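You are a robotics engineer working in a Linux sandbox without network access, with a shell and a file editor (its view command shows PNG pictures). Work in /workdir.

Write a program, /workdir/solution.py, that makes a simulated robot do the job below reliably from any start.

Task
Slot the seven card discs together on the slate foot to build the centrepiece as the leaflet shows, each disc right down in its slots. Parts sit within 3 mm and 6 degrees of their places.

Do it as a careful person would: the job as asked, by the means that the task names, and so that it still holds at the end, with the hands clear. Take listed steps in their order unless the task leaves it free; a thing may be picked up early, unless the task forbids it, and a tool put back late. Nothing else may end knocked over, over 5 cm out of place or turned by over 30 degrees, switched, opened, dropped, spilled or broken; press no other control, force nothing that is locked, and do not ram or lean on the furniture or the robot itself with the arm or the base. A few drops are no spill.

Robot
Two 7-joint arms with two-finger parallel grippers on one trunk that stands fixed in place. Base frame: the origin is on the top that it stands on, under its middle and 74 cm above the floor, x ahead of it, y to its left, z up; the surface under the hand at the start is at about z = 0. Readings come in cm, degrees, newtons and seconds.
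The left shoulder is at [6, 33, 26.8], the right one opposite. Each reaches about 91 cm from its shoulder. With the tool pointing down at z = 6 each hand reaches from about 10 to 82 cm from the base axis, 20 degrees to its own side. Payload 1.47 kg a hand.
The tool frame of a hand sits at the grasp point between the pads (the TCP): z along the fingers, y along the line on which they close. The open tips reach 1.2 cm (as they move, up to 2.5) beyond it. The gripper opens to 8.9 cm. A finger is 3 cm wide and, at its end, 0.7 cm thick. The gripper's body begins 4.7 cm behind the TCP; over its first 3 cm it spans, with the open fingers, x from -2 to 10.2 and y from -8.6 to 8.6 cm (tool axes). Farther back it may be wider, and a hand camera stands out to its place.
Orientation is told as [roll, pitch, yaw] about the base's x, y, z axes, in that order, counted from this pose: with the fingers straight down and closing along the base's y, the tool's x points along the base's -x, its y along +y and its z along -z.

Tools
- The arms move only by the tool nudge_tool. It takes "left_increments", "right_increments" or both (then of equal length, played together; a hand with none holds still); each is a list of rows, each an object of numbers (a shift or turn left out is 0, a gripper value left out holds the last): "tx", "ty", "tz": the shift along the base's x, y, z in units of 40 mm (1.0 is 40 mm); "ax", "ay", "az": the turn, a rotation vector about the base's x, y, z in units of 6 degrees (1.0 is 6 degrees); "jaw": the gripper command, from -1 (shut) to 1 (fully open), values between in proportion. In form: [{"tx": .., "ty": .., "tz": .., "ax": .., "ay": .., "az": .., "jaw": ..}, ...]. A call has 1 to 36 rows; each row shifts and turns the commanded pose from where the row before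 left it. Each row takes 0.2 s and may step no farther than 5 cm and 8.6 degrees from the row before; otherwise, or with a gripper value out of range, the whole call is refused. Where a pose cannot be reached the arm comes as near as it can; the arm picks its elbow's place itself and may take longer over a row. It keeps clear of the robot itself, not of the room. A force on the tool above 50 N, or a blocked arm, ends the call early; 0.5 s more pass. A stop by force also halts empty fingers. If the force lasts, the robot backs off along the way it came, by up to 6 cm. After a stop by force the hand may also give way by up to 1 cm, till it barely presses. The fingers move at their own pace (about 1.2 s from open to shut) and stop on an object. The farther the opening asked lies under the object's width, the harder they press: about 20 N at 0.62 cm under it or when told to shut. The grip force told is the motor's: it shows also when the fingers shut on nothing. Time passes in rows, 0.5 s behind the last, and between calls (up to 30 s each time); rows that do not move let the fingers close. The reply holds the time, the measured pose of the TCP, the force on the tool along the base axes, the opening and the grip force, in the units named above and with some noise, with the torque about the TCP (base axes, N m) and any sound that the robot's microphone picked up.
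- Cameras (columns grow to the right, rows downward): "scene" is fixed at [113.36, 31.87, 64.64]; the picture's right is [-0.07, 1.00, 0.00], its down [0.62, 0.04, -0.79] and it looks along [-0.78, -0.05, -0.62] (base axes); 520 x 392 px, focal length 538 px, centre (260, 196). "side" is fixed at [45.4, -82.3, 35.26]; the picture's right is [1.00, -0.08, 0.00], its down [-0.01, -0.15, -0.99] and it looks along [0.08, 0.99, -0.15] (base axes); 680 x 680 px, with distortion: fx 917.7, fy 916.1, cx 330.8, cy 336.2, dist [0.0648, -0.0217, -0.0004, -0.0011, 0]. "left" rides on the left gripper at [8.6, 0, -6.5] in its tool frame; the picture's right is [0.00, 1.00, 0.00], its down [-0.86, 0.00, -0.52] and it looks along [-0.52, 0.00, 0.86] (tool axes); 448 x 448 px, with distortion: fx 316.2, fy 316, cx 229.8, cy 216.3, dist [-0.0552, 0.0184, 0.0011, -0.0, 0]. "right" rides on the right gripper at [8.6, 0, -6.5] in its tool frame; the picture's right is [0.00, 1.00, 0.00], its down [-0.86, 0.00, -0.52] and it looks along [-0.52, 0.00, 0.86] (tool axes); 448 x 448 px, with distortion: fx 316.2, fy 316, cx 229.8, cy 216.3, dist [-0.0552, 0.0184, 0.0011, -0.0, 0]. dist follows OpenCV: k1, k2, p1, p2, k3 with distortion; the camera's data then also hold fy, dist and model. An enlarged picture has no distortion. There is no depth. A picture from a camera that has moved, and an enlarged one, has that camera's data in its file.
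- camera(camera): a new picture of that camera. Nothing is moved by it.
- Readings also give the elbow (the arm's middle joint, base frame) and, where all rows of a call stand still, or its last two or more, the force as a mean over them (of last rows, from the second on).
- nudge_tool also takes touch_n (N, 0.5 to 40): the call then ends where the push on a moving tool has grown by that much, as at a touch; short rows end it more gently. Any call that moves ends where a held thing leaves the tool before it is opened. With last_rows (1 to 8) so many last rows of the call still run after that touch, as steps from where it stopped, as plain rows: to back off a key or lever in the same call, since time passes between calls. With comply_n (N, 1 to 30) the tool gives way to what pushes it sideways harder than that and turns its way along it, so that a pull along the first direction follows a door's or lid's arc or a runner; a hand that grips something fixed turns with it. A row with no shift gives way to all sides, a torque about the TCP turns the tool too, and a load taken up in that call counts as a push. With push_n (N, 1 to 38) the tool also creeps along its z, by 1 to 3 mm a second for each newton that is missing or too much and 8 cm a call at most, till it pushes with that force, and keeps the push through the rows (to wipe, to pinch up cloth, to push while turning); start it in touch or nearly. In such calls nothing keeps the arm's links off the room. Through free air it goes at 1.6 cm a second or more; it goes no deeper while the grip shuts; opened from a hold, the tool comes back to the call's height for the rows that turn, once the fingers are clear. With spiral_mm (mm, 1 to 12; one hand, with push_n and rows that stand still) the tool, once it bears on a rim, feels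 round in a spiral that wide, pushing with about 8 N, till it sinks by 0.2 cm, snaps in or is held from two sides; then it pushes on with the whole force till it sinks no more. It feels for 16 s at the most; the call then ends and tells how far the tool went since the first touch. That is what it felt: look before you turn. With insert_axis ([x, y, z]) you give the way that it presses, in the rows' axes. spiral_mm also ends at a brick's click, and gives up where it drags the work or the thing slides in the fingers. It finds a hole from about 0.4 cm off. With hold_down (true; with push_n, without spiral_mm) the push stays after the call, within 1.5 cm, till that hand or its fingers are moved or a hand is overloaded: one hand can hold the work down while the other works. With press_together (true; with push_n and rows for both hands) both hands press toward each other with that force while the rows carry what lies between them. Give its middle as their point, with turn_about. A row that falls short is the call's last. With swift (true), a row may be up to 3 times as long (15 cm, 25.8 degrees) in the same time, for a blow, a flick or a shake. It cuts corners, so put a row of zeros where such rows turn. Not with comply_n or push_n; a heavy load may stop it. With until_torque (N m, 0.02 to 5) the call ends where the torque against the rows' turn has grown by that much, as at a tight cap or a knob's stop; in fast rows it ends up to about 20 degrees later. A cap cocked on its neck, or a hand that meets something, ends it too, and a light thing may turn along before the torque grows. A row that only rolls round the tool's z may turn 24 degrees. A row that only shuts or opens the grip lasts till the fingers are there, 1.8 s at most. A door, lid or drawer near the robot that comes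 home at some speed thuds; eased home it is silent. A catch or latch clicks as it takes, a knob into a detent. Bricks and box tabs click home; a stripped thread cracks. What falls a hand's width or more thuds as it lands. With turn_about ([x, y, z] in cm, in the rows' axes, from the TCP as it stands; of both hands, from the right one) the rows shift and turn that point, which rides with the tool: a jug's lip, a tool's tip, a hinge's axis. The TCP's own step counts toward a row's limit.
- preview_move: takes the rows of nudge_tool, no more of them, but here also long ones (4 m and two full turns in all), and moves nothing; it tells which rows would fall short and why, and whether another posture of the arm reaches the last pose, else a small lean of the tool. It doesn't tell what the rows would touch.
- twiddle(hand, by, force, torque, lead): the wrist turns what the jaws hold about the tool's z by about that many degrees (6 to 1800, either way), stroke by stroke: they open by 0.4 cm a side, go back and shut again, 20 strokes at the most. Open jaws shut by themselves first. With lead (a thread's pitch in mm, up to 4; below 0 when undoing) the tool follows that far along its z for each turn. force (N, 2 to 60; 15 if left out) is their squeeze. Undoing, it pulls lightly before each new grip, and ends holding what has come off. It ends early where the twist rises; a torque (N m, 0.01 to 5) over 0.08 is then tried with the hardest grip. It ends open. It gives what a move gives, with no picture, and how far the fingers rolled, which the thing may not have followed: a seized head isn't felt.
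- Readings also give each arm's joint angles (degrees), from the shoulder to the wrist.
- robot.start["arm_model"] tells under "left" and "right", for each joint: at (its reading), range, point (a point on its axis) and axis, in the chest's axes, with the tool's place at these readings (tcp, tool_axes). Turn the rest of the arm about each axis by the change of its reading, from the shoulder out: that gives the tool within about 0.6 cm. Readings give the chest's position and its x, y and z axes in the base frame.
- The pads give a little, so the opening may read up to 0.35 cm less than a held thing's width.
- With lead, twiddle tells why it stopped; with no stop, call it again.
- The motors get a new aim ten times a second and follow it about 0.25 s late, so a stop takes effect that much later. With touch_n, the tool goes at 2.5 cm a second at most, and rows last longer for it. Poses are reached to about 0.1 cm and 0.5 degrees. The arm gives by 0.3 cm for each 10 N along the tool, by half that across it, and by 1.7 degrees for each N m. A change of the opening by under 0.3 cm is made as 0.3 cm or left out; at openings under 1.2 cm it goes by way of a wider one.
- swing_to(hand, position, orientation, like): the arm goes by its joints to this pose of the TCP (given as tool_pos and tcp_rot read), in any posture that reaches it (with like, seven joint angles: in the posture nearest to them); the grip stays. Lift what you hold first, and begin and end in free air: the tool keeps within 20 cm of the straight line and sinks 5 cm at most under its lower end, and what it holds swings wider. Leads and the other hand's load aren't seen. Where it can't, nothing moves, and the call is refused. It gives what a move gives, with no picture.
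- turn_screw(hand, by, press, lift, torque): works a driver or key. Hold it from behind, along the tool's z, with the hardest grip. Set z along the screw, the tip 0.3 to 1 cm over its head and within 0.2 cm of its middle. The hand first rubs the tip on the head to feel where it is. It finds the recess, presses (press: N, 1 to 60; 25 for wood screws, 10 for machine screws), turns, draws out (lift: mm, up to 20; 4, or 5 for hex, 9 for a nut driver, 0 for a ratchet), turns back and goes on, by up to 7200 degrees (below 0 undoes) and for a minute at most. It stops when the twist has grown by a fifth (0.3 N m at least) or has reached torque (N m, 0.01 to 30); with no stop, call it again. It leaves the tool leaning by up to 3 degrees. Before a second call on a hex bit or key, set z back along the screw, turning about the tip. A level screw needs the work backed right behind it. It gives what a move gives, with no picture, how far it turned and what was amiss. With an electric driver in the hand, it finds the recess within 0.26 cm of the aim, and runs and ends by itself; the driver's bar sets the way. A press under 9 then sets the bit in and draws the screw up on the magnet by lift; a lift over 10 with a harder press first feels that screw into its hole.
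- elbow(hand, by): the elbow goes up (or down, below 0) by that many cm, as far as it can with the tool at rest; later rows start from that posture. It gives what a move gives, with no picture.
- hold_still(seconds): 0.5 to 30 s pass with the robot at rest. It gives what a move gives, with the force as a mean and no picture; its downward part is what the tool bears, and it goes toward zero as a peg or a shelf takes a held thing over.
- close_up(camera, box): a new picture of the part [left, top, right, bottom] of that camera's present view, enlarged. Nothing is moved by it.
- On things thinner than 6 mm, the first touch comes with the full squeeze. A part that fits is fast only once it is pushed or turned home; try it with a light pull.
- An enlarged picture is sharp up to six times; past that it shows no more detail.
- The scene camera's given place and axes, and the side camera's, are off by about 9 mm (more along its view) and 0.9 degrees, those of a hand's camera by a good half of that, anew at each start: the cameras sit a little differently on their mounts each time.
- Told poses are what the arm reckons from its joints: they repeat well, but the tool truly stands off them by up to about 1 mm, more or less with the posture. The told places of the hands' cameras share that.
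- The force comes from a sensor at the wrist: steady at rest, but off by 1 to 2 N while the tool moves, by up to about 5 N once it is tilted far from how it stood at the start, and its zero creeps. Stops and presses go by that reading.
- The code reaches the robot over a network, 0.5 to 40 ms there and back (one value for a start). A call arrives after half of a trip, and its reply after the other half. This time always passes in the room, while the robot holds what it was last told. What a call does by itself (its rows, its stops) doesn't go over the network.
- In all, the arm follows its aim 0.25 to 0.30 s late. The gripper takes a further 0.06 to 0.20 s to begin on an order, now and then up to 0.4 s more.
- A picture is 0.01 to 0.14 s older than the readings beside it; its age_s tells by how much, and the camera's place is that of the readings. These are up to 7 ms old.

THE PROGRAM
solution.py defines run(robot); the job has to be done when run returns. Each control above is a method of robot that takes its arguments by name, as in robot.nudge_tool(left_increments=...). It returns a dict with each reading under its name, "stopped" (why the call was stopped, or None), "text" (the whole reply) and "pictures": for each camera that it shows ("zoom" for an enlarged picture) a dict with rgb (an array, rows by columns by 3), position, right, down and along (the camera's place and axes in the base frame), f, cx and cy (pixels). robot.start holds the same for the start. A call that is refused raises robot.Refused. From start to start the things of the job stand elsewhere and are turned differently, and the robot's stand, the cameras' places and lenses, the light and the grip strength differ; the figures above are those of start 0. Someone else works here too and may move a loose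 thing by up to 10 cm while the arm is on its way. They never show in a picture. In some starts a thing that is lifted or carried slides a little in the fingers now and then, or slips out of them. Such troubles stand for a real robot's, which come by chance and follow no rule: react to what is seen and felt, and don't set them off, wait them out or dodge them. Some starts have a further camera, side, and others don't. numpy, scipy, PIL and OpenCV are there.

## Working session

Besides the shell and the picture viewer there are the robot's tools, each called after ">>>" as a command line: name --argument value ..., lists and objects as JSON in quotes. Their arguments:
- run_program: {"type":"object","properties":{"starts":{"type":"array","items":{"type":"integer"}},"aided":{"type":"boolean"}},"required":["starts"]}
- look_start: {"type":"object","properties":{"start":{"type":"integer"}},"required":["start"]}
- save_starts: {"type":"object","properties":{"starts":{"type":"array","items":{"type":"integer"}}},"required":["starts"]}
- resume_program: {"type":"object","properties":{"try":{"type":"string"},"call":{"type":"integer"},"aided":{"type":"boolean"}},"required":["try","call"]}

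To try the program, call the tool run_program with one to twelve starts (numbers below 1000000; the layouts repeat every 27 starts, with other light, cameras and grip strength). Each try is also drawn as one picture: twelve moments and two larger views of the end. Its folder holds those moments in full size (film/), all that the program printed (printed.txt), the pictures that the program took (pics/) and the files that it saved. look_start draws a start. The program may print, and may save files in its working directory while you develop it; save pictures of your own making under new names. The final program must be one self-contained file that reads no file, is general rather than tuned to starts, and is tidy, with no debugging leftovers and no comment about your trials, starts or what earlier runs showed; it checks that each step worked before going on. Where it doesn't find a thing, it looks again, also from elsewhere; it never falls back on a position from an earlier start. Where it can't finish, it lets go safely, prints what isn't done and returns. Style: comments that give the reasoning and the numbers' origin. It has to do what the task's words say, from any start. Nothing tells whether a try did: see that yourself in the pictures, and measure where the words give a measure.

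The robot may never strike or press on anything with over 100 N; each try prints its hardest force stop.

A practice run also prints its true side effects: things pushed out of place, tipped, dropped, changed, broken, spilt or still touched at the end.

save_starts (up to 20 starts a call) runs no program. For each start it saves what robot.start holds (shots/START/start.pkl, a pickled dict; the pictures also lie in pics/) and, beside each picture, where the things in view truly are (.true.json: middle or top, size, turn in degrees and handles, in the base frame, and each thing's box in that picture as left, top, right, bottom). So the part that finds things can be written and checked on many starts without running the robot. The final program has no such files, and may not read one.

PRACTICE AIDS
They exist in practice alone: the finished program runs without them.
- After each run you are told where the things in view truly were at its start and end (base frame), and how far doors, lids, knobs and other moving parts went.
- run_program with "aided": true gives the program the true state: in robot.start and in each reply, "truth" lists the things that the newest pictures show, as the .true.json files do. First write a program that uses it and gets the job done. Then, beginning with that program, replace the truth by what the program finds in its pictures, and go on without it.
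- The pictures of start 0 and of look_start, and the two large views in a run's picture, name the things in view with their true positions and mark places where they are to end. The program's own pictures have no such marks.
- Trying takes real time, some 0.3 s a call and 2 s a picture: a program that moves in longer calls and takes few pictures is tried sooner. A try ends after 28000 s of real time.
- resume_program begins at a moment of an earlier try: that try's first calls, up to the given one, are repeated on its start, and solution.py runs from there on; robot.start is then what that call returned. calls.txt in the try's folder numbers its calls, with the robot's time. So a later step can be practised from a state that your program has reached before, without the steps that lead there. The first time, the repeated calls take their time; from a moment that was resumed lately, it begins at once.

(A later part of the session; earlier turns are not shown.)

```bash
cd /workdir && sed -n 1,320p src/j_job.py
```

```text
# ---------------------------------------------------------------- the job

HOVER = 3.0                     # a disc waits this far above its seat; its rim meets those below at 2.1 to 2.4
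STANDS = 1.6                    # from here down it is half a centimetre into the slots below, and stands by itself
CAUGHT = 0.92                   # and from here its own slots' flares have caught, which lead it home once it is let go
MOUTHS = (0, 0, -2.7)           # midway between the mouths of a disc's lower slots
LOOKOUT = 38.0                  # TCP height for overviews: above the leaflet with room to spare
SETBACKS = 30                   # so many steps may fail before the job is given up


class Job:
    def __init__(self, robot):
        self.tower, self.racks, self.leaflet = Tower(), [Rack(4), Rack(3)], Leaflet()
        self.body = Body(robot, [self.tower, self.leaflet, *self.racks])
        self.lost = list(self.body.things)      # things to look for before any other move
        self.glances = []           # whole pictures taken since anything was last missed
        self.looks = {}             # for each disc in a rack, how badly it fits each kind of card
        self.trying = None          # (hand, pose) of the stroke that the present step has chosen
        self.unchecked = None       # the disc that was last put on the tower, until it is seen to be seated

    # Finding the foot, the racks and the leaflet

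    def free_places(self, thing, last):
        """Where a thing may stand: near where it last did, or else anywhere in the arms' reach."""
        step = 10 if thing is self.leaflet else 15
        if last is not None:
            # Things get moved by up to 10 cm; the rest is for the cameras' errors.
            places = places_in(last[:2, 3] - 18, last[:2, 3] + 18, 1.5, angles(last)[0] + np.arange(-60, 61, step))
        elif thing is self.leaflet:
            places = places_in((-40, -80), (90, 80), 2.0, np.arange(0, 360, step))
        else:
            places = places_in((-30, -80), (86, 80), 1.5, np.arange(0, 180, step))
        return places[distance(np.insert(places[:, :2], 2, 1, axis=1), self.sure_solids()) > 2.5]

    def sure_solids(self):
        return [solid for thing in self.body.known() if thing not in self.lost for solid in thing.solids()]

    def free_hands(self):
        """The hands whose cameras no disc covers."""
        load = self.body.load
        return [hand for hand in HANDS if not (load and load.by_rim and load.hand == hand)]

    def overlook(self, thing, T):
        """Take a hand's camera to where it sees a place well, the discs of a rack by their faces."""
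        choices = []
        for hand, more, back in itertools.product(self.free_hands(), range(0, 360, 30), (4, 12, 22)):
            penalty, height = abs(back - 12) / 2, LOOKOUT
            if thing is self.leaflet:
                penalty, height, back = abs(wrap(more - 90)) / 10, LOOKOUT + 7, back + 10
            elif thing in self.racks:
                penalty += (0, 2, 12, 30)[abs(int(wrap(more - 90, 180))) // 30]
            choices.append((penalty + self.reluctance(hand), hand, viewpoint((*T[:2, 3], 0), angles(T)[0] + more, height, back)))
        return self.body.visit(choices)

    def reluctance(self, hand):
        """A hand whose camera has been measured sees more truly than the other."""
        return 12 * (hand not in self.body.camera_errors)

    def confirm(self, thing, hand, T):
        """Whether the thing's edges are there, in an enlarged picture; if so it is placed by them."""
        view = self.body.look(hand, corners([(where, np.add(half, 2.5)) for where, half in thing.solids(T)]), still=True)
        # The colours tell little of how the round foot is turned.
        for more in (0, -20, 20, -40, 40) if thing is self.tower else (0,):
            found, fit = locate(thing, T @ pose(yaw=more), [view], (2, 2, 0.5, 12))
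            print("   parts", [round(fit.support(part=i), 2) for i in range(len(thing.parts))])  #D
            # Each disc has to be there, or the long rack could pass for the short one.
            whole = thing is self.tower or all(fit.support(part=i) > 0.45 for i in range(1, len(thing.parts)))
            if whole and fit.support() > (0.7 if thing is self.tower else 0.5):
                break
        else:
            return False
        if distance(np.array([where[:3, 3] for where, _ in thing.solids(found)]), self.sure_solids()).min() < 1:
            return False
        last, thing.T = thing.T, found
        if thing in self.racks and not all([self.note_card(view, thing, disc) for disc in thing.discs()]):
            thing.T = last
            return False
        thing.T = pose(z=-found[2, 3]) @ found
        return True

    def find(self, thing):
        """Look where the pictures so far suggest; a look in vain counts against that place next time."""
        body, refuted = self.body, []
        for attempt in range(10):
            places = self.free_places(thing, thing.T if attempt < 3 else None)
            middle = np.mean([known.T[:2, 3] for known in body.known()] or [(30, 0)], 0)
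            (score, T), (second, _) = likeliest(thing, self.glances, places, 2, middle, refuted)
            print("find", thing.name, attempt, round(score, 2), round(second, 2), T[:2, 3], round(angles(T)[0]))  #D
            if thing is self.leaflet and score > 0.4 and second < 0.7 * score:
                thing.T = T
                return True
            try:
                hand = self.overlook(thing, T)
            except NoWay:
                refuted.append(T)
                continue
            self.glances.append(Glance(body.look(hand)))
            if thing is not self.leaflet:
                near = places[np.hypot(*(places[:, :2] - T[:2, 3]).T) < 20]
                (score, T), = likeliest(thing, self.glances[-1:], near, refuted=refuted)
                print("   seen", round(score, 2), T[:2, 3], round(angles(T)[0]))  #D
                if score > 0.15 and self.confirm(thing, hand, T):
                    return True
                refuted.append(T)
        return False

    def survey(self):
        """Find the things that stand on the table, with the hands above all of them."""
        body = self.body
        standing = [thing for thing in self.lost if not isinstance(thing, Stray)]
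        for hand in HANDS:
            # Straight up first: a hand may be beside the leaflet.
            if body.tool(hand)[2, 3] < LOOKOUT - 1:
                body.lift(hand, LOOKOUT - body.tool(hand)[2, 3], touch_n=15)
            if body.opening(hand) > RIM_GAP:
                body.jaws(hand, GAP)
        body.floor, self.glances = LEAFLET_TOP, [Glance(body.look(camera, still=True)) for camera in ("scene", *self.free_hands())]
        for thing in standing:
            if not self.find(thing):
                if thing is not self.leaflet:
                    raise Trouble(f"the {thing.name} was not found")
                print("The leaflet was not seen anywhere near the work.")
            self.lost.remove(thing)
        body.floor = 0.0
        self.sort_cards()

    # Telling the discs apart

    def note_card(self, view, rack, disc):
        """Add what a picture shows of a disc's colour and slots; tells whether anything is known of them."""
        seen = misfits(view, rack.T @ disc.place, rack.plates(disc))
        if seen:
            self.looks.setdefault(disc, []).append(seen)
        return disc in self.looks

    def sort_cards(self):
        """Share out, as they fit best, the colours that the leaflet lists and that are still in the racks."""
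        racked, wanted = [disc for rack in self.racks for disc in rack.discs()], list(LEVELS)
        taken = [disc for thing in self.body.things if thing not in self.racks for disc in thing.discs()]
        for disc in taken + ([self.body.load.disc] if self.body.load else []):
            wanted.remove(disc.colour)
        costs = [[sum(seen[colour] for seen in self.looks[disc]) for colour in wanted] for disc in racked]
        for i, k in zip(*linear_sum_assignment(np.reshape(costs, (len(racked), len(wanted))))):
            racked[i].colour, racked[i].plate = wanted[k], DISC[wanted[k]]

    # Finding a disc that has got loose

    def regard(self, T, hands, margin, earlier=(), without=None, near=None):
        """An enlarged picture of the face of the disc at T, from another side than the earlier ones."""
        body, choices = self.body, []
        others = [(plate, inv(where)) for plate, where in body.plates(without) if math.dist(where[:2, 3], T[:2, 3]) < 30]
        outline, normal = carry(T, ring(RADIUS - 0.3, 12)), T[:3, 1]
        bearing = math.degrees(math.atan2(normal[1], normal[0]))
        # Over a disc that the other hand is at, there is only room farther off and aslant.
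        stances = list(itertools.product([5], (16, 28, 40), (0, 25, 45)) if body.exits else
                       itertools.product((0, 5, 10), (0, 7, 14), [0]))
        for hand in hands:
            arm = body.spheres(other(hand))[:-1 if body.exits else 0]
            for more, (back, up, slant) in itertools.product(range(0, 360, 30), stances):
                tool = viewpoint(T[:3, 3], bearing + more, max(14, 18 - T[2, 3]) + up, back, slant=slant)
                eye = carry(tool, body.mounts[hand][:3, 3])
                hiders = others + [(plate, inv(where)) for plate, where in fingers(tool, body.opening(hand))]
                hidden = np.any([plate.hides(carry(to, eye), carry(to, outline)) for plate, to in hiders], 0)
                hidden |= np.any(np.linalg.norm(np.linspace(outline, eye, 20)[..., None, :] - arm[:, :3], axis=3) < arm[:, 3], (0, 2))
                ray = unit(eye - T[:3, 3])
                alike = sum(max(ray @ unit(view.camera[:3, 3] - T[:3, 3]) - 0.8, 0) for view in earlier)
                penalty = up / 2 + 30 * hidden.mean() + 80 * max(0.5 - abs(ray @ normal), 0) + 120 * alike
                choices.append((penalty + 2 * self.reluctance(hand), hand, tool))
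        hand = body.visit(choices, near)
        return hand, body.look(hand, corners([(pose(*T[:3, 3]), np.abs(around(T, margin) - T[:3, 3]).max(0))]))

    def seek(self, stray):
        """Look for a loose disc where it was lost, then farther and farther round that place."""
        body, (disc,) = self.body, stray.parts
        stray.T, traces, refuted = None, [], []
        things, solids = body.known(), body.solids()
        spots = [(0, 0)] * 2 + [radius * xy for radius in (18, 38) for xy in ring(1, radius // 4)[:, ::2]]
        for count, spot in enumerate(spots):
            try:
                hand = self.overlook(stray, pose(*stray.near[:2] + spot, 0, 0)) if count != 1 else \
                    self.regard(pose(*stray.near[:2], 0, lean=90), HANDS, 20, [trace.view for trace in traces])[0]
            except NoWay:
                continue
            traces.append(Trace(body.look(hand), disc.colour, things))
            score, T = likeliest_disc(traces, solids, refuted)
            print("seek", count, round(score, 2), T[:3, 3], T[:3, 1])  #D
            debug_trace(traces[-1], T)  #D
            hands, views = HANDS, []
            # Two closer pictures from different sides fix its pose; a third is taken if its edges do not fit yet.
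            while score > 0.06 and len(views) < 3:
                hand, view = self.regard(T, hands, 3.0, views)
                hands, views, traces = [hand], views + [view], traces + [Trace(view, disc.colour, things)]
                score, T = likeliest_disc(traces[-len(views) - 1:], solids, refuted)
                print("   closer", round(score, 2), T[:3, 3], T[:3, 1])  #D
                debug_trace(traces[-1], T)  #D
                if len(views) > 1:
                    found, fit = loose_fit(disc.plate, T, views, body.plates())
                    debug("stray", fit, found, found[:3, 1])  #D
                    if fit.support() > 0.62 and fit.least_support() > 0.45:
                        stray.T = found
                        return self.account_for(stray)
            refuted += [T] * bool(views)
        raise Trouble(f"the {stray.name} was not found")

    def account_for(self, stray):
        """A disc that has come to rest in a seat where it belongs is left there."""
        (disc,), tower = stray.parts, self.tower
        self.lost.remove(stray)
        for seat in tower.free_seats() if disc.colour == LEVELS[len(tower.discs())] else ():
            if seated(disc, inv(tower.T @ seat) @ stray.T):
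                self.body.things.remove(stray)
                disc.place, self.unchecked = seat, disc
                return tower.parts.append(disc)

    # Measuring a hand's camera

    def calibrate(self, hand):
        """Measure how a hand's camera really sits, from views of the tower."""
        body, tower = self.body, self.tower
        if hand in body.camera_errors:
            return
        target = (*tower.T[:2, 3], tower.top())
        planner = body.planner(hand, alone=True)
        ahead = min(range(0, 360, 20), key=lambda yaw: sum(
            min(planner.posture(viewpoint(target, yaw + more, 12))[0], 100) for more in (-80, 0, 80)))
        views = []
        # Turning about the tool's axis shows where the camera is; shifting shows how it is turned.
        for more, height, aside in ((-80, 12, 0), (-40, 22, 8), (0, 11, 0), (40, 22, -8), (80, 12, 0)):
            body.visit([(abs(turned) / 4 + up + abs(shift) + 2 * back, hand,
                         viewpoint(target, ahead + more + turned, height + up, back, aside + shift))
                        for turned, up, shift, back in itertools.product((0, -25, 25, -50, 50), (0, 8), (0, -6, 6), (0, 8, 16))])
            view = body.look(hand, np.vstack([around(T, 1.5) for _, T in tower.laid_out()]))
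            T, fit = locate(tower, tower.T, [view], (1.5, 1.5, 1.0, 5))
            if fit.support() < 0.55:
                raise Missing(tower)
            fit = Fit([view], lambda x: tower.laid_out(T @ twist(x)), (0.3, 0.3, 0.5, 2, 2, 2)).refine()
            views.append((view.camera, T @ twist(fit.x)))
        level, middle = pose(*tower.T[:2, 3], 0, angles(tower.T)[0]), pose(z=tower.top() - 2)

        def misses(x):
            """x: the tower's pose as this arm reckons it, and the camera's error."""
            found = [inv(level @ middle @ twist(x[:6])) @ camera @ twist(x[6:]) @ inv(camera) @ seen @ middle
                     for camera, seen in views]
            # A degree counts as a mm.  Upright views cannot tell the camera's height from the table's, which is 0.
            return np.r_[np.ravel([[*D[:3, 3], *(rotvec(D) / 10)] for D in found]), x[2], x[3:5] / 50, x[6:] / 100]

        solution = least_squares(misses, np.zeros(12))
        print("calibration", hand, solution.x, np.abs(solution.fun).max().round(3))  #D
        if np.abs(solution.fun).max() > 0.15:
            raise Missing(tower)
        body.camera_errors[hand] = twist(solution.x[6:])
        tower.T = level @ pose(*solution.x[:2], 0, solution.x[5])

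    # Picking a disc up

    def choose(self, discs, routes):
        """The handiest of the (thing, disc), and the hold to take it in: (thing, hold, stroke)."""
        body, options = self.body, []
        for thing, disc in discs:
            T = levelled(thing.T @ disc.place)
            for (penalty, place), hand in itertools.product(grips(T), HANDS):
                hold = Hold(hand, disc, place)
                options.append((penalty + self.reluctance(hand) + routes.cost(hold), thing, hold, T))
        best, choice = np.inf, None
        for cost, thing, hold, T in sorted(options, key=lambda option: option[0]):
            if cost >= best:
                break
            stroke = routes.planners[hold.hand].stroke(T @ inv(hold.place), hold.opening, body.solids(hold.disc), STANDOFF)
            if cost + stroke.cost < best:
                best, choice = cost + stroke.cost, (thing, hold, stroke)
        if choice is None:
            raise NoWay(f"no {discs[0][1].colour} disc can be taken hold of")
        print("choose", round(best, 1), choice[0].name, choice[1].hand, "rim" * choice[1].by_rim, "tilt", round(tilt(choice[2].work)), "route", round(routes.cost(choice[1]), 1))  #D
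        return choice

    def measure(self, thing, disc, views, spread):
        """Fit a disc that is about to be taken to the pictures, and note where it is; tells whether it is there."""
        T, fit = free_fit(disc.plate, thing.T @ disc.place, views, spread, self.body.plates(disc), search=len(views) == 1)
        debug("measure", fit, T, fit.x)  #D
        if fit.least_support() > 0.55:
            disc.place = inv(thing.T) @ levelled(T)
        return fit.least_support() > 0.55

    def take(self, thing, hold, stroke, then=()):
        """Close the fingers on a disc; tells whether it has, as a close look may show it to be of another colour."""
        body, hand, disc, colour = self.body, hold.hand, hold.disc, hold.disc.colour
        self.trying = hand, stroke.work
        self.calibrate(hand)
        # Seen by its face, a disc shows where it is in its plane and how it is spun.
        views = [self.regard(thing.T @ disc.place, [hand], 2.0, without=disc, near=stroke.at_far)[1]]
        if thing in self.racks:
            found, fit = locate(thing, thing.T, views, (1.5, 1.5, 0.2, 4))
            if fit.support() < 0.4:
                raise Missing(thing)
            thing.T = found
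        if not self.measure(thing, disc, views, (0.4, 0.4, 0.3, 3, 4, 3)):
            raise Astray(disc, (thing.T @ disc.place)[:3, 3], "is not where it was")
        if thing in self.racks:
            self.note_card(views[0], thing, disc)
            self.sort_cards()
            if disc.colour != colour:
                return False
        T, middle = thing.T @ disc.place, hold.place[:3, 3]
        stroke = body.planner(hand, alone=True).stroke(T @ inv(hold.place), hold.opening, body.solids(disc), STANDOFF)
        body.jaws(hand, hold.opening)
        body.begin(hand, stroke, then)
        # From just before it, it shows where the fingers have to go, and that it is still there.
        body.reach(hand, stroke.near, middle)
        views.append(body.look(hand, around(T, 1.0)))
        if not self.measure(thing, disc, views, (0.15, 0.15, 0.1, 1, 2, 1)):
            raise Trouble(f"the {colour} disc has moved")
        T = thing.T @ disc.place
        body.reach(hand, T @ inv(hold.place), middle)
        if hold.by_rim:
            body.move(hand, body.tool(hand) @ pose(z=DEPTH - tip_reach(hold.width) + middle[2]), step=0.2, touch_n=3)
        body.pinch(hold)
        thing.parts.remove(disc)
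        if isinstance(thing, Stray):
```

```bash
cd /workdir && sed -n 321,640p src/j_job.py
```

```text
            body.things.remove(thing)
        body.load = Hold(hand, disc, inv(body.tool(hand)) @ T).squared()
        return True

    def fetch(self):
        """Pick up a disc of the colour that is next; a loose one goes first, as it may be in the others' way."""
        body, colour = self.body, LEVELS[len(self.tower.discs())]
        discs = [(thing, disc) for thing in body.known() if thing is not self.tower for disc in thing.discs() if disc.colour == colour]
        discs = [entry for entry in discs if isinstance(entry[0], Stray)][:1] or discs
        if (discs[0][0].T @ discs[0][1].place)[2, 3] < 0.5:
            return self.prop_up(*discs[0])
        routes = Routes(body, self.tower)
        thing, hold, stroke = self.choose(discs, routes)
        # The other hand's camera too is measured before the disc is in the air, if that hand may do the seating.
        taker = other(hold.hand)
        if routes.passes_on(hold) and min(routes.direct(taker, hold.disc, spin) for spin in range(150, 211, 15)) < np.inf:
            self.calibrate(taker)
        seating = routes.seating(hold)[1]
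        if self.take(thing, hold, stroke, [seating.at_far, seating.at_work] if seating else []):
            self.lift_off()

    def lift_off(self):
        """Raise the disc that has just been taken; one that lies partly under something is first drawn out."""
        body, load = self.body, self.body.load
        tool, solids, spheres = body.tool(load.hand), body.solids(), with_disc(load)

        def merit(shift):
            path = [pose(*shift[:2], rise) @ tool for rise in np.arange(0.6, 16, 0.4)] + [pose(*shift[:2] / 2, 0.4) @ tool]
            return min(room(path, spheres, solids), 0) - np.linalg.norm(shift) / 100

        shifts = [np.zeros(2)] + [length * xy for length in (1.5, 3) for xy in ring(1, 12)[:, ::2] if load.by_rim]
        shift = pose(*max(shifts, key=merit))
        body.move(load.hand, pose(z=0.4 if shift[:2, 3].any() else 2) @ shift @ tool, touch_n=15)
        body.withdraw()

    def prop_up(self, stray, disc):
        """Lean a disc that lies flat on the edge of a rack or of the foot.

        On the table the very ends of the fingers only just get hold of its rim, so it is kept low;
        once it leans they can reach well past the rim.
        """
        body = self.body
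        T, solids = stray.T @ disc.place, body.solids(disc)
        spheres = with_disc(Hold(None, disc, pose(z=tip_reach(2 * RADIUS) - THICK / 2, lean=90)))
        planners, best, choice = {hand: body.planner(hand, alone=True) for hand in HANDS}, np.inf, None
        ledges = [ledge for thing in body.known() for ledge in thing.ledges()]
        for penalty, path in sorted(proppings(T, ledges), key=lambda option: option[0]):
            if penalty >= best:
                break
            # The poses at the two ends rule most ways out, and are quickly checked.
            if room(path[::len(path) - 1], spheres, solids) < -0.15 or room(glide(*path)[2:], spheres, solids) < 0.1:
                continue
            for hand, planner in planners.items():
                stroke = planner.stroke(path[0], RIM_GAP, solids, STANDOFF)
                more, there = planner.posture(path[-1], stroke.at_work, at_work=True) if stroke.cost < np.inf else (np.inf, None)
                if penalty + stroke.cost + more + self.reluctance(hand) < best:
                    best, choice = penalty + stroke.cost + more + self.reluctance(hand), (hand, stroke, path, there)
        if choice is None:
            raise NoWay(f"the {stray.name} cannot be raised from the table")
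        hand, stroke, path, there = choice
        print("prop", round(best, 1), hand, path[0][:3, 3], path[-1][:3, 3], len(path))  #D
        self.take(stray, Hold(hand, disc, inv(path[0]) @ levelled(T)), stroke, [there])
        body.lift(hand, 0.3)
        for tool in path[1:]:
            body.move(hand, tool)
        T = pose(z=-0.3) @ body.tool(hand) @ body.let_go().place
        body.things.append(Stray(disc, T[:3, 3], T))

    # Bringing it to its seat

    def deliver(self):
        """Seat the disc that is being carried, or pass it to the other hand if that gets it there more surely."""
        body, routes = self.body, Routes(self.body, self.tower)
        if body.load.by_rim:
            self.look_at_load()
        cost, stroke, seat, same = routes.seating(body.load)
        if cost < HANDOVER or cost < routes.indirect(body.load):
            body.load.place = body.load.place @ same
            self.trying = body.load.hand, stroke.work
            self.calibrate(body.load.hand)
            self.insert(seat, stroke)
        else:
            self.hand_over(*routes.meeting(body.load))

    def look_at_load(self, also=np.zeros((0, 3))):
        """Measure how the disc sits in the fingers; returns the picture, which takes in some other points too."""
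        body, load = self.body, self.body.load
        tool = body.tool(load.hand)
        # Of a disc held by its faces the camera sees the rim on its own side.
        strip = carry(tool, load.place[:3, 3] + [(1.6, 0, -3.2), (RADIUS, 0, 1.5)])
        view = body.look(load.hand, np.vstack([around(tool @ load.place, 0.7) if load.by_rim else strip, also]))
        if load.hand in body.camera_errors:
            body.load = in_fingers(view, load, body.tool(load.hand))
        return view

    def views_across(self, cameras, near=None):
        """Pictures of the face of a disc that is held by its faces: by these fixed cameras, then by the other hand's."""
        body, load = self.body, self.body.load
        T = body.tool(load.hand) @ load.place
        for camera in cameras:
            if abs(unit(carry(inv(T), body.lenses[camera].camera[:3, 3]))[1]) > 0.35:
                yield body.look(camera, around(pose(z=-2) @ T, 5.5))
        with contextlib.suppress(NoWay):
            yield self.regard(T, [other(load.hand)], 5.0, near=near)[1]

    def look_across(self):
        """Measure, over the tower, where the disc has slid to in the fingers; tells whether that worked."""
        body, tower, load = self.body, self.tower, self.body.load
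        for view in self.views_across([camera for camera in body.lenses if camera not in HANDS]):
            # With the tower in the same picture, the camera's errors drop out.
            tool = body.tool(load.hand)
            hiders = fingers(tool, THICK) + [(load.disc.plate, tool @ load.place)]
            found, fit = locate(tower, tower.T, [view], (2.5, 2.5, 2.5, 2), hiders)
            view.camera = tower.T @ inv(found) @ view.camera
            seen = fit.support() > 0.55 and in_plane(view, load, tool, body.plates())
            if seen:
                body.load = seen
                return True
        return False

    def hand_over(self, hold, postures):
        body, giver, taker = self.body, self.body.load.hand, hold.hand
        (there, back), (_, ready) = postures
        body.jaws(taker, GAP + 0.6)
        body.go(giver, there, [back])
        body.exits[giver] = body.tool(giver)
        # It is the same place on the disc that is taken, however the disc has slid meanwhile.
        if not body.load.by_rim and taker in body.camera_errors:
            for view in self.views_across((), ready):
                body.load = in_plane(view, body.load, body.tool(giver), []) or body.load
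        body.swing(taker, ready)
        body.exits[taker] = body.tool(taker)
        if body.load.by_rim:
            self.look_at_load()
        T = body.tool(giver) @ body.load.place
        body.move(taker, T @ inv(hold.place) @ pose(z=-STANDOFF - 1), touch_n=8)
        body.reach(taker, T @ inv(hold.place), hold.place[:3, 3])
        body.pinch(hold)
        body.exits = {giver: body.tool(giver) @ pose(z=-12)}
        opening, body.load = body.load.opening + 1, Hold(taker, hold.disc, inv(body.tool(taker)) @ T).squared()
        body.jaws(giver, opening)
        body.withdraw()
        body.jaws(giver, GAP)

    def aim(self, seat, spread):
        """Where the seat truly is, from a picture that shows the tower beside the held disc."""
        body, tower = self.body, self.tower
        bearers, hand = tower.bearers(seat), body.load.hand
        tops = np.vstack([around(tower.T @ part.place, 0.3) for part in bearers])
        view = self.look_at_load(tops[tops[:, 2] > tops[:, 2].mean() - 1])
        held = [(body.load.disc.plate, body.tool(hand) @ body.load.place)]
        found, fit = locate(tower, tower.T, [view], (spread, spread, 0.05, 3 * spread), held)
        if fit.support() < 0.55:
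            raise Missing(tower)
        tower.T, mouths = found, []
        # The discs below have some play in their own slots, so each is measured where it takes this one.
        for part in bearers:
            along = carry(inv(part.place), seat[:3, 3])[0]
            bearer, _ = free_fit(part.plate, tower.T @ part.place, [view], (0.08, 0.08, 0.03, 1.5, 0.5, 0.5), tower.plates(part) + held)
            mouths.append(carry(inv(tower.T @ seat) @ bearer, (along, 0, rim(along) - FLARE_DEPTH)))
        print("   mouths", np.ravel(mouths), "held", body.load.place[:3, 3], round(body.load.spin(), 1))  #D
        return tower.T @ seat @ pose(*np.mean(mouths, 0)[:2])

    def lower(self, seat, berth):
        """Bring the disc over its berth, take aim anew and go down until it touches; returns the new berth."""
        body, hand = self.body, self.body.load.hand
        if body.move(hand, pose(z=HOVER) @ berth @ inv(body.load.place), touch_n=4):
            body.lift(hand, 1.0)        # it has slid down in the fingers
        berth = self.aim(seat, 0.25)
        goal = berth @ inv(body.load.place)
        body.settle(hand, pose(z=body.tool(hand)[2, 3] - goal[2, 3]) @ goal, carry(body.load.place, MOUTHS))
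        touched = body.move(hand, pose(z=-0.35) @ goal, touch_n=4)
        print("   lowered", bool(touched), (body.tool(hand) - goal)[:3, 3], body.readings[hand + "_ft_force"])  #D
        if not touched and body.tool(hand)[2, 3] > goal[2, 3] + CAUGHT:
            raise NoWay(f"the {hand} arm falls short of the seat")
        return berth

    def insert(self, seat, stroke):
        body, hand = self.body, self.body.load.hand
        body.begin(hand, stroke)
        berth = self.aim(seat, 1.5)

        def off():
            """How far the mouths of the disc's slots are from their place: along its plane, and above it."""
            return (carry(inv(berth) @ body.tool(hand) @ body.load.place, MOUTHS) - MOUTHS)[::2]

        for tries_left in (2, 1, 0):
            berth = self.lower(seat, berth)
            # If the hand stops short, the disc has slid down in the fingers or else sits beside its slots.
            if off()[1] < CAUGHT or not self.look_across():
                break
            along, height = off()
            print("   across", round(along, 2), round(height, 2))  #D
            if height < CAUGHT or (height < STANDS and (abs(along) < 0.1 or not tries_left)):
                break
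            body.lift(hand, max(HOVER - height, 0))
        else:
            body.withdraw()
            self.set_down()
        self.unchecked = body.let_go().disc
        self.unchecked.place = seat
        self.tower.parts.append(self.unchecked)

    def set_down(self):
        """Put the disc that is being carried on a free spot of the table, between the tower and the robot."""
        body, load = self.body, self.body.load
        planner, solids = body.planner(load.hand, alone=True), body.solids()
        lowest = max(carry(load.place, ring(RADIUS, 36))[:, 2].max(), tip_reach(load.width))
        anchors = [thing.T[:2, 3] for thing in (self.tower, *self.racks)] + [arm.shoulder[:2] for arm in body.arms.values()]
        spots = np.insert(RANDOM.dirichlet(np.ones(len(anchors)), 300) @ anchors, 2, 0, axis=1)
        merits = np.minimum(distance(spots, solids), 12) - np.linalg.norm(spots - self.tower.T[:3, 3], axis=1) / 10
        strokes = [planner.stroke(viewpoint(spot, yaw, lowest + 0.5), load.opening, solids)
                   for spot in spots[np.argsort(-merits)[:60:6]] for yaw in range(0, 360, 60)]
        stroke = min(strokes, key=lambda stroke: stroke.cost)
        body.begin(load.hand, stroke)
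        body.move(load.hand, pose(z=-1.5) @ stroke.work, touch_n=3)
        body.let_go()
        body.withdraw()
        raise Astray(load.disc, stroke.work[:3, 3], "was set down")

    def inspect(self, discs, views=()):
        """Those of the tower's discs that a new picture does not show in their seats, and that picture."""
        body, tower = self.body, self.tower
        _, view = self.regard(tower.T @ discs[-1].place, HANDS, 2.0, views, discs[-1])
        found, fit = locate(tower, tower.T, [view], (0.6, 0.6, 0.05, 2))
        if fit.support() < 0.45:
            raise Missing(tower)
        tower.T, amiss = found, []
        for disc in discs:
            seat = tower.T @ disc.place
            T, fit = free_fit(disc.plate, seat, [view], (0.15, 0.05, 0.5, 1, 2, 1), tower.plates(disc), search=True)
            print("CHECK", disc.colour, (inv(seat) @ T)[:3, 3], rotvec(inv(seat) @ T), round(fit.support(), 2))  #D
            amiss += [disc] * (fit.support() < 0.65 or not seated(disc, inv(seat) @ T))
        return amiss, view

    def check(self):
        """See that the last disc is right down in its slots; a second picture has to bear out a doubt."""
        amiss, view = self.inspect([self.unchecked])
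        amiss = amiss and self.inspect(amiss, [view])[0]
        disc, self.unchecked = self.unchecked, None
        if amiss:
            raise Astray(disc, (self.tower.T @ disc.place)[:3, 3], "is not right down in its slots")

    # The whole job

    def step(self):
        """Do the next thing; returns False when nothing is left to do."""
        self.trying = None
        self.body.withdraw()
        if any(not isinstance(thing, Stray) for thing in self.lost):
            self.survey()
        elif self.body.load:
            self.deliver()
        elif self.lost:
            self.seek(self.lost[0])
        elif self.unchecked:
            self.check()
        elif self.tower.free_seats():
            print("=====", LEVELS[len(self.tower.discs())], self.body.readings["time"])  #D
            self.fetch()
        else:
            return False
        return True

    def take_in(self, trouble):
        """Bring what is known of the things into line with a step that failed."""
        body = self.body
        # Only the leaflet stands tall enough to be in a swing's way, if it has been moved.
        thing = self.leaflet if isinstance(trouble, Bump) else trouble.thing if isinstance(trouble, Missing) else None
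        if thing and thing not in self.lost:
            self.lost.append(thing)
        if self.trying and not isinstance(trouble, (Bump, Missing, Astray)):
            body.failed.append(self.trying)
        if isinstance(trouble, Astray):
            for thing in body.things:
                thing.parts = [part for part in thing.parts if part is not trouble.disc]
            body.things = [thing for thing in body.things if thing.parts] + [Stray(trouble.disc, trouble.near)]
            self.lost.append(body.things[-1])

    def build(self):
        for _ in range(SETBACKS):
            try:
                while self.step():
                    pass
                print("DONE", self.body.readings["time"])  #D
                return
            except Trouble as trouble:
                print("Setback:", trouble)
                self.take_in(trouble)
        self.give_up()

    def give_up(self):
        """Put down whatever is in the fingers, and say what is left to do."""
        with contextlib.suppress(Trouble):
            self.body.withdraw()
            if self.body.load:
                self.set_down()
        left = LEVELS[len(self.tower.discs()) - bool(self.unchecked):]
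        print("Not done: these discs are not in their slots:", ", ".join(left))


def run(robot):
    Job(robot).build()
```

```bash
cd /workdir && ls runs | tail -12; cat runs/022_start12/full.txt | cut -c1-190 | head -150
```

```text
018_start7
019_start3
020_start3
021_start0
021_start1
021_start7
022_start12
022_start13
022_start15
022_start17
022_start2
022_start23
find foot 0 0.82 0.1 [ 29. -35.] -2
   seen 1.18 [ 26.5 -35. ] 0
[0] locate foot [ 26.7  -35.09   0.96] [-7.6  0.   0. ] support [0.94] 540 
   parts [0.93, 0.95]
find leaflet 0 1.25 0.32 [52.  -4.5] -53
find rack for 4 0 0.58 0.4 [ 44.5 -45. ] 140
   seen 0.38 [ 43. -48.] 140
[1] locate rack for 4 [ 41.62 -48.98   0.97] [139.7   0.    0. ] support [0.64] 1080 
   parts [0.46, 0.84, 0.91, 0.88, 0.0]
find rack for 4 1 0.8 0.4 [ 45.5 -44.5] 135
   seen 0.39 [ 45.5 -44.5] 140
[2] locate rack for 4 [ 45.05 -44.82   1.09] [139.8   0.    0. ] support [0.68] 1115 
   parts [0.83, 0.0, 0.82, 0.89, 0.9]
find rack for 4 2 0.48 0.48 [ 42.5 -48. ] 135
   seen 0.14 [ 40. -51.] 138
find rack for 4 3 1.0 0.62 [ 45.5 -44.5] 135
   seen 0.01 [ 37. -45.] 48
find rack for 4 4 1.35 0.71 [ 45.  -44.5] 138
   seen 0.01 [ 36.5 -55. ] 138
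find rack for 4 5 1.79 0.86 [ 43. -48.] 138
   seen 0.08 [ 47.  -40.5] 152
find rack for 4 6 2.15 0.98 [ 43. -48.] 138
   seen 0.02 [ 51.  -42.5] 108
find rack for 4 7 2.52 1.09 [ 43. -48.] 138
   seen 0.0 [ 49.5 -34. ] 168
find rack for 4 8 2.88 1.21 [ 43. -48.] 138
   seen -0.06 [ 57.  -40.5] 105
find rack for 4 9 3.23 1.35 [ 43. -48.] 138
   seen -0.06 [ 42.  -42.5] 168
Setback: the rack for 4 was not found
DEV at call 43 83.0
find rack for 4 0 0.42 0.36 [ 14.5 -16.5] 152
   seen 0.66 [ 12.5 -15.5] 150
[3] locate rack for 4 [ 12.07 -15.34   0.97] [150.4   0.    0. ] support [0.75] 1187 
   parts [0.41, 0.84, 0.86, 0.84, 0.83]
   card [0.45 0.64 0.12] [130, 100, 96, 1] [105, 105, 110, 159]
   card [0.34 0.05 0.21] [30, 0, 51, 48] [217, 217, 136, 172]
   card [ 0.64  0.08 -0.25] [1, 44, 153, 51] [219, 219, 144, 172]
   card [ 0.03  0.3  -0.13] [149, 52, 1, 64] [102, 102, 189, 157]
find rack for 3 0 0.95 0.36 [ 45. -46.] 140
   seen 0.72 [ 43.  -47.5] 142
[4] locate rack for 3 [ 43.35 -46.94   1.11] [139.9   0.    0. ] support [0.84] 843 
   parts [0.71, 0.84, 0.87, 0.87]
   card [ 0.64  0.13 -0.27] [2, 46, 150, 44] [252, 252, 129, 176]
   card [0.07 0.35 0.05] [139, 48, 1, 48] [134, 134, 247, 200]
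   card [0.29 0.05 0.22] [40, 0, 41, 52] [266, 266, 149, 190]
===== pink 95.3
choose 19.3 rack for 4 left  tilt 0 route 4.0
[5] locate foot [ 27.49 -34.76  -0.93] [-7.1  0.   0. ] support [0.89] 542 
[6] locate foot [ 27.62 -34.78  -0.9 ] [-7.1  0.   0. ] support [0.9] 544 
[7] locate foot [ 27.72 -34.54  -0.92] [-7.1  0.   0. ] support [0.83] 496 
Setback: no hand can get to a place to look from
DEV at call 64 109.0
===== pink 109.0
choose 21.8 rack for 4 left  tilt 0 route 4.0
[8] locate foot [ 27.51 -34.74  -0.93] [-7.1  0.   0. ] support [0.89] 542 
[9] locate foot [ 27.59 -34.81  -0.9 ] [-7.1  0.   0. ] support [0.9] 545 
[10] locate foot [ 27.73 -34.55  -0.94] [-7.1  0.   0. ] support [0.85] 497 
Setback: no hand can get to a place to look from
DEV at call 73 118.5
===== pink 118.5
choose 26.0 rack for 3 right  tilt 0 route 10.1
[11] locate foot [ 27.96 -34.86   1.08] [-7.6  0.   0. ] support [0.96] 556 
[12] locate foot [ 28.36 -34.37   1.04] [-7.5  0.   0. ] support [0.96] 563 
[13] locate foot [ 27.77 -33.41   0.03] [-7.1  0.   0. ] support [0.57] 490 
[14] locate foot [ 27.58 -33.28   1.1 ] [-7.7  0.   0. ] support [0.95] 556 
[15] locate foot [ 26.89 -33.91  -0.04] [-7.3  0.   0. ] support [0.38] 550 
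Setback: the foot is not where it was
DEV at call 89 139.2
find foot 0 1.11 -0.16 [ 27.7  -33.59] -5
   seen 1.16 [ 26.7  -34.09] -8
[16] locate foot [ 26.34 -33.64   0.86] [-7.6  0.   0. ] support [0.93] 552 
   parts [0.93, 0.94]
===== pink 152.5
choose 26.4 rack for 3 right  tilt 0 route 10.5
[17] locate foot [ 27.96 -34.89   1.09] [-7.6  0.   0. ] support [0.95] 555 
[18] locate foot [ 28.26 -33.45  -0.86] [-6.8  0.   0. ] support [0.37] 562 
Setback: the foot is not where it was
DEV at call 104 162.4
find foot 0 1.91 -0.03 [ 28.84 -34.64] -3
   seen 1.16 [ 27.84 -34.64] -5
[19] locate foot [ 28.2  -34.69   0.95] [-7.7  0.   0. ] support [0.94] 544 
   parts [0.96, 0.93]
===== pink 170.5
choose 24.7 rack for 3 right  tilt 0 route 8.8
[20] locate foot [ 27.96 -34.85   1.1 ] [-7.6  0.   0. ] support [0.95] 554 
[21] locate foot [ 28.36 -34.35   1.05] [-7.5  0.   0. ] support [0.96] 560 
[22] locate foot [ 27.69 -33.44  -0.07] [-7.1  0.   0. ] support [0.59] 480 
[23] locate foot [ 27.57 -33.29   1.07] [-7.6  0.   0. ] support [0.95] 556 
[24] locate foot [ 26.86 -33.31   1.09] [-7.5  0.   0. ] support [0.95] 566 
calibration right [-1.04  0.4   0.   -0.15  0.42  0.86  0.62 -0.18  1.07 -0.89  0.04 -0.79] 0.833
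Setback: the foot is not where it was
DEV at call 127 187.4
find foot 0 1.09 -0.28 [ 27.7  -33.19] -5
   seen 1.15 [ 26.7  -34.19] -8
[25] locate foot [ 26.37 -33.65   0.85] [-7.7  0.   0. ] support [0.94] 551 
   parts [0.94, 0.93]
===== pink 199.5
choose 26.4 rack for 3 right  tilt 0 route 10.5
[26] locate foot [ 27.99 -34.89   1.11] [-7.6  0.   0. ] support [0.95] 553 
[27] locate foot [ 28.29 -33.5   -0.8 ] [-6.7  0.   0. ] support [0.36] 562 
Setback: the foot is not where it was
DEV at call 141 209.6
find foot 0 1.88 -0.04 [ 28.87 -34.65] -10
   seen 1.16 [ 27.87 -34.65] -3
[28] locate foot [ 28.12 -34.82   0.96] [-7.7  0.   0. ] support [0.93] 550 
   parts [0.93, 0.94]
===== pink 217.7
choose 24.8 rack for 3 right  tilt 0 route 8.9
[29] locate foot [ 27.97 -34.87   1.1 ] [-7.6  0.   0. ] support [0.96] 554 
[30] locate foot [ 28.37 -34.34   1.04] [-7.5  0.   0. ] support [0.96] 560 
[31] locate foot [ 28.09 -33.59   1.12] [-7.5  0.   0. ] support [0.93] 480 
[32] locate foot [ 27.55 -33.29   1.06] [-7.6  0.   0. ] support [0.95] 558 
[33] locate foot [ 26.87 -33.28   1.07] [-7.5  0.   0. ] support [0.95] 558 
calibration right [-0.91  0.52  0.   -0.1  -0.01  0.81  0.53  0.05  1.33 -0.21  0.19 -0.66] 0.045
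[34] locate rack for 3 [ 43.59 -45.83   0.04] [140.6   0.    0. ] support [0.69] 722 
[35] measure [ 47.06 -41.59   4.21] [140.5   1.9  -0.1] support [0.94] 296 [ 0.02  0.02 -0.03 -0.08  1.94 -0.1 ]
   card [ 0.59  0.09 -0.25] [0, 32, 131, 45] [256, 256, 154, 198]
[36] measure [ 47.11 -41.58   4.29] [140.4   1.9   0.1] support [0.94, 0.85] 543 [-0.03 -0.04  0.08  0.18 -0.08 -0.02]
[37] in fingers [ 0.02 -0.01  2.67] [ -0. 180.   0.] support [0.81] 139 
[38] locate foot [ 27.28 -34.18   0.02] [-6.9  0.   0. ] support [0.95] 511 
   mouths [-2.   -0.01 -1.06  2.01 -0.   -1.07] held [ 0.02 -0.01  2.67] 180.0
[39] in fingers [ 0.02 -0.02  2.67] [ -0. 180.   0.] support [0.76] 138 
[40] locate foot [ 27.3  -34.14   0.04] [-6.9  0.   0. ] support [0.96] 467 
   mouths [-2.   -0.   -1.05  2.   -0.   -1.07] held [ 0.02 -0.02  2.67] 180.0
   lowered True [ 0.02 -0.05  0.78] [-0.4, -0.7, -0.1]
[41] locate foot [ 27.35 -34.16   0.11] [-6.7  0.   0. ] support [0.85] 502 
CHECK pink [ 0.01 -0.   -0.  ] [-0.19  0.11  0.01] 0.86
===== pink 272.9
choose 32.2 rack for 4 left  tilt 0 route 4.5
[42] locate foot [ 26.75 -34.65  -0.91] [-6.6  0.   0. ] support [0.79] 715 
[43] locate foot [ 26.72 -34.88  -1.01] [-6.8  0.   0. ] support [0.74] 761 
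[44] locate foot [ 27.74 -34.57  -0.91] [-6.5  0.   0. ] support [0.84] 698 
Setback: no hand can get to a place to look from
DEV at call 204 292.6
===== pink 292.6
choose 34.6 rack for 4 left  tilt 0 route 4.5
[45] locate foot [ 27.51 -34.75  -0.79] [-6.7  0.   0. ] support [0.83] 693 
[46] locate foot [ 27.6  -34.78  -0.77] [-6.7  0.   0. ] support [0.84] 706 
[47] locate foot [ 27.74 -34.57  -0.91] [-6.6  0.   0. ] support [0.84] 698 
Setback: no hand can get to a place to look from
DEV at call 213 302.1
===== pink 302.1
choose 44.9 rack for 4 left  tilt 0 route 4.5
[48] locate foot [ 27.48 -34.76  -0.78] [-6.8  0.   0. ] support [0.82] 693 
[49] locate foot [ 27.61 -34.81  -0.8 ] [-6.7  0.   0. ] support [0.83] 706 
[50] locate foot [ 27.74 -34.56  -0.89] [-6.5  0.   0. ] support [0.85] 698 
Setback: no hand can get to a place to look from
DEV at call 222 311.8
===== pink 311.8
```

```bash
cd /workdir && cat runs/022_start12/full.txt | cut -c1-170 | sed -n '150,330p' | grep -v "in fingers\|mouths\|card " ; cat dev/rp.py dev/replay.py
```

```text
===== pink 311.8
choose 47.3 rack for 4 left  tilt 0 route 4.5
[51] locate foot [ 27.49 -34.75  -0.81] [-6.7  0.   0. ] support [0.82] 693 
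[52] locate foot [ 27.6  -34.8   -0.76] [-6.7  0.   0. ] support [0.86] 706 
[53] locate foot [ 27.77 -34.56  -0.92] [-6.6  0.   0. ] support [0.83] 698 
Setback: no hand can get to a place to look from
DEV at call 231 321.3
===== pink 321.3
choose 53.3 rack for 4 right  tilt 30 route 30.9
[54] locate rack for 4 [ 11.4  -14.51   0.01] [151.2   0.    0. ] support [0.62] 794 
[55] measure [ 10.09 -16.9    4.24] [151.2   2.    0. ] support [0.9] 305 [-0.   -0.02  0.03  0.    2.02  0.01]
[56] measure [ 10.07 -16.93   4.19] [151.2   2.   -0.1] support [0.91, 0.86] 543 [ 0.01  0.04 -0.05 -0.1   0.   -0.06]
[58] locate foot [ 27.28 -34.06   0.08] [-6.6  0.   0. ] support [0.9] 700 
[60] locate foot [ 27.27 -34.1    0.05] [-6.5  0.   0. ] support [0.84] 600 
   lowered True [-0.03 -0.02 -0.06] [-0.7, -1.1, 0.0]
[61] locate foot [ 27.36 -34.18   0.14] [-6.8  0.   0. ] support [0.88] 821 
CHECK pink [ 0.01  0.02 -0.03] [-0.15  0.08  0.46] 0.9
===== grey 362.9
choose 15.2 rack for 3 right  tilt 0 route 8.5
[62] locate rack for 3 [ 43.57 -45.83   0.03] [140.8   0.    0. ] support [0.86] 513 
[63] measure [ 40.07 -50.11   4.29] [140.6   0.5   0. ] support [0.92] 292 [ 0.    0.03  0.07  0.02  0.49 -0.22]
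[64] measure [ 40.12 -50.06   4.19] [140.5   0.5   0.2] support [0.92, 0.82] 528 [-0.   -0.07 -0.1   0.18 -0.01 -0.12]
[66] locate foot [ 27.32 -34.15   0.09] [-6.8  0.   0. ] support [0.92] 669 
[68] locate foot [ 27.31 -34.13   0.09] [-6.8  0.   0. ] support [0.89] 563 
   lowered True [ 0.03  0.01 -0.08] [-0.9, 0.0, 0.9]
[69] locate foot [ 27.33 -34.13   0.07] [-6.4  0.   0. ] support [0.91] 745 
CHECK grey [-0.    0.02 -0.03] [-0.22  0.08  0.17] 0.95
===== grey 405.5
choose 19.7 rack for 4 right  tilt 0 route 8.5
[70] locate rack for 4 [ 11.41 -14.53   0.02] [151.2   0.    0. ] support [0.7] 740 
[71] measure [ 12.74 -12.1    4.24] [151.2   1.9   0.1] support [0.91] 287 [ 0.   -0.02  0.02  0.08  1.93 -0.01]
[72] measure [ 12.76 -12.07   4.28] [151.2   2.1   0.1] support [0.91, 0.88] 532 [-0.   -0.03  0.04 -0.01  0.15  0.03]
[74] locate foot [ 27.31 -34.16   0.11] [-6.5  0.   0. ] support [0.9] 810 
[76] locate foot [ 27.28 -34.15   0.05] [-6.6  0.   0. ] support [0.84] 557 
   lowered True [ 0.03 -0.04  0.03] [-0.7, 0.2, 0.7]
[77] locate foot [ 27.28 -34.2    0.03] [-6.9  0.   0. ] support [0.84] 813 
CHECK grey [-0.02  0.06  0.06] [ 0.31 -0.11 -0.06] 0.89
===== green 449.4
choose 9.6 rack for 3 right  tilt 0 route 5.6
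[78] locate rack for 3 [ 43.61 -45.75   0.07] [139.9   0.    0. ] support [0.74] 406 
[79] measure [ 43.56 -45.75   4.22] [140.5   1.9   0. ] support [0.92] 266 [ 0.03  0.03 -0.05 -0.    1.95  0.6 ]
[80] measure [ 43.6  -45.72   4.28] [140.6   1.9   0.1] support [0.92, 0.9] 491 [-0.01 -0.05  0.06  0.05 -0.01  0.09]
[82] locate foot [ 27.26 -34.21   0.05] [-6.7  0.   0. ] support [0.84] 805 
[84] locate foot [ 27.27 -34.22   0.07] [-6.6  0.   0. ] support [0.88] 589 
   lowered True [0.06 0.03 0.85] [-0.8, -0.1, 0.6]
[85] locate foot [ 27.31 -34.21   0.11] [-6.5  0.   0. ] support [0.49] 917 
CHECK green [-0.07  0.01  0.38] [ 1.42  0.52 -0.23] 0.26
Traceback (most recent call last):
  File "solution.py", line 2292, in run
    _run(rec)
    ~~~~^^^^^
  File "solution.py", line 2232, in run
    Job(robot).build()
    ~~~~~~~~~~~~~~~~^^
  File "solution.py", line 2212, in build
    while self.step():
          ~~~~~~~~~^^
  File "solution.py", line 2186, in step
    self.check()
    ~~~~~~~~~~^^
  File "solution.py", line 2167, in check
    amiss, view = self.inspect([self.unchecked])
                  ~~~~~~~~~~~~^^^^^^^^^^^^^^^^^^
  File "solution.py", line 2162, in inspect
    amiss += [disc] * (fit.support() < 0.65 or not seated(disc, inv(seat) @ T))
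             ~~~~~~~^~~~~~~~~~~~~~~~~~~~~~~~~~~~~~~~~~~~~~~~~~~~~~~~~~~~~~~~~~~
TypeError: can't multiply sequence by non-int of type 'numpy.bool'

calls 347 cpu 119
"""replay a run with the present code: DRAW=1 python3 dev/rp.py 012"""
import glob,sys,os
for f in sorted(glob.glob('/workdir/src/*.py'))+['/workdir/dev/tail.py','/workdir/dev/replay.py']: exec(compile(open(f).read(),f,'exec'))
_run(Fake(sys.argv[1]))
"""load(run) -> start, log with pictures put back; Fake(run) replays them in order."""
import pickle,cv2,glob,os
def load(run):
    d=glob.glob(f'/workdir/runs/{run}*')[0]
    st,L=pickle.load(open(d+'/log.pkl','rb'))
    for c,p in st['pictures'].items(): p['rgb']=cv2.imread(f'{d}/pics/000_{c}.png')[:,:,::-1]
    files=iter(sorted((f for f in glob.glob(d+'/pics/*.png') if '/000_' not in f),key=lambda f:int(os.path.basename(f).split('_')[0])))
    for name,k,r in L:
        if isinstance(r,str): continue
        for c,p in r.get('pictures',{}).items():
            p['file']=next(files); assert p['file'].endswith(c+'.png'); p['rgb']=cv2.imread(p['file'])[:,:,::-1]
    return st,L
class Fake:
    class Refused(Exception): pass
    def __init__(s,run): s.start,s.L=load(run); s.i=0
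    def __getattr__(s,name):
        def call(**k):
            if s.i>=len(s.L): raise SystemExit('end of log')
            n,kk,r=s.L[s.i]; s.i+=1
            if n!=name: raise SystemExit(f'diverged at {s.i}: {name} vs {n}')
            if isinstance(r,str): raise s.Refused(r)
            return r
        return call
```

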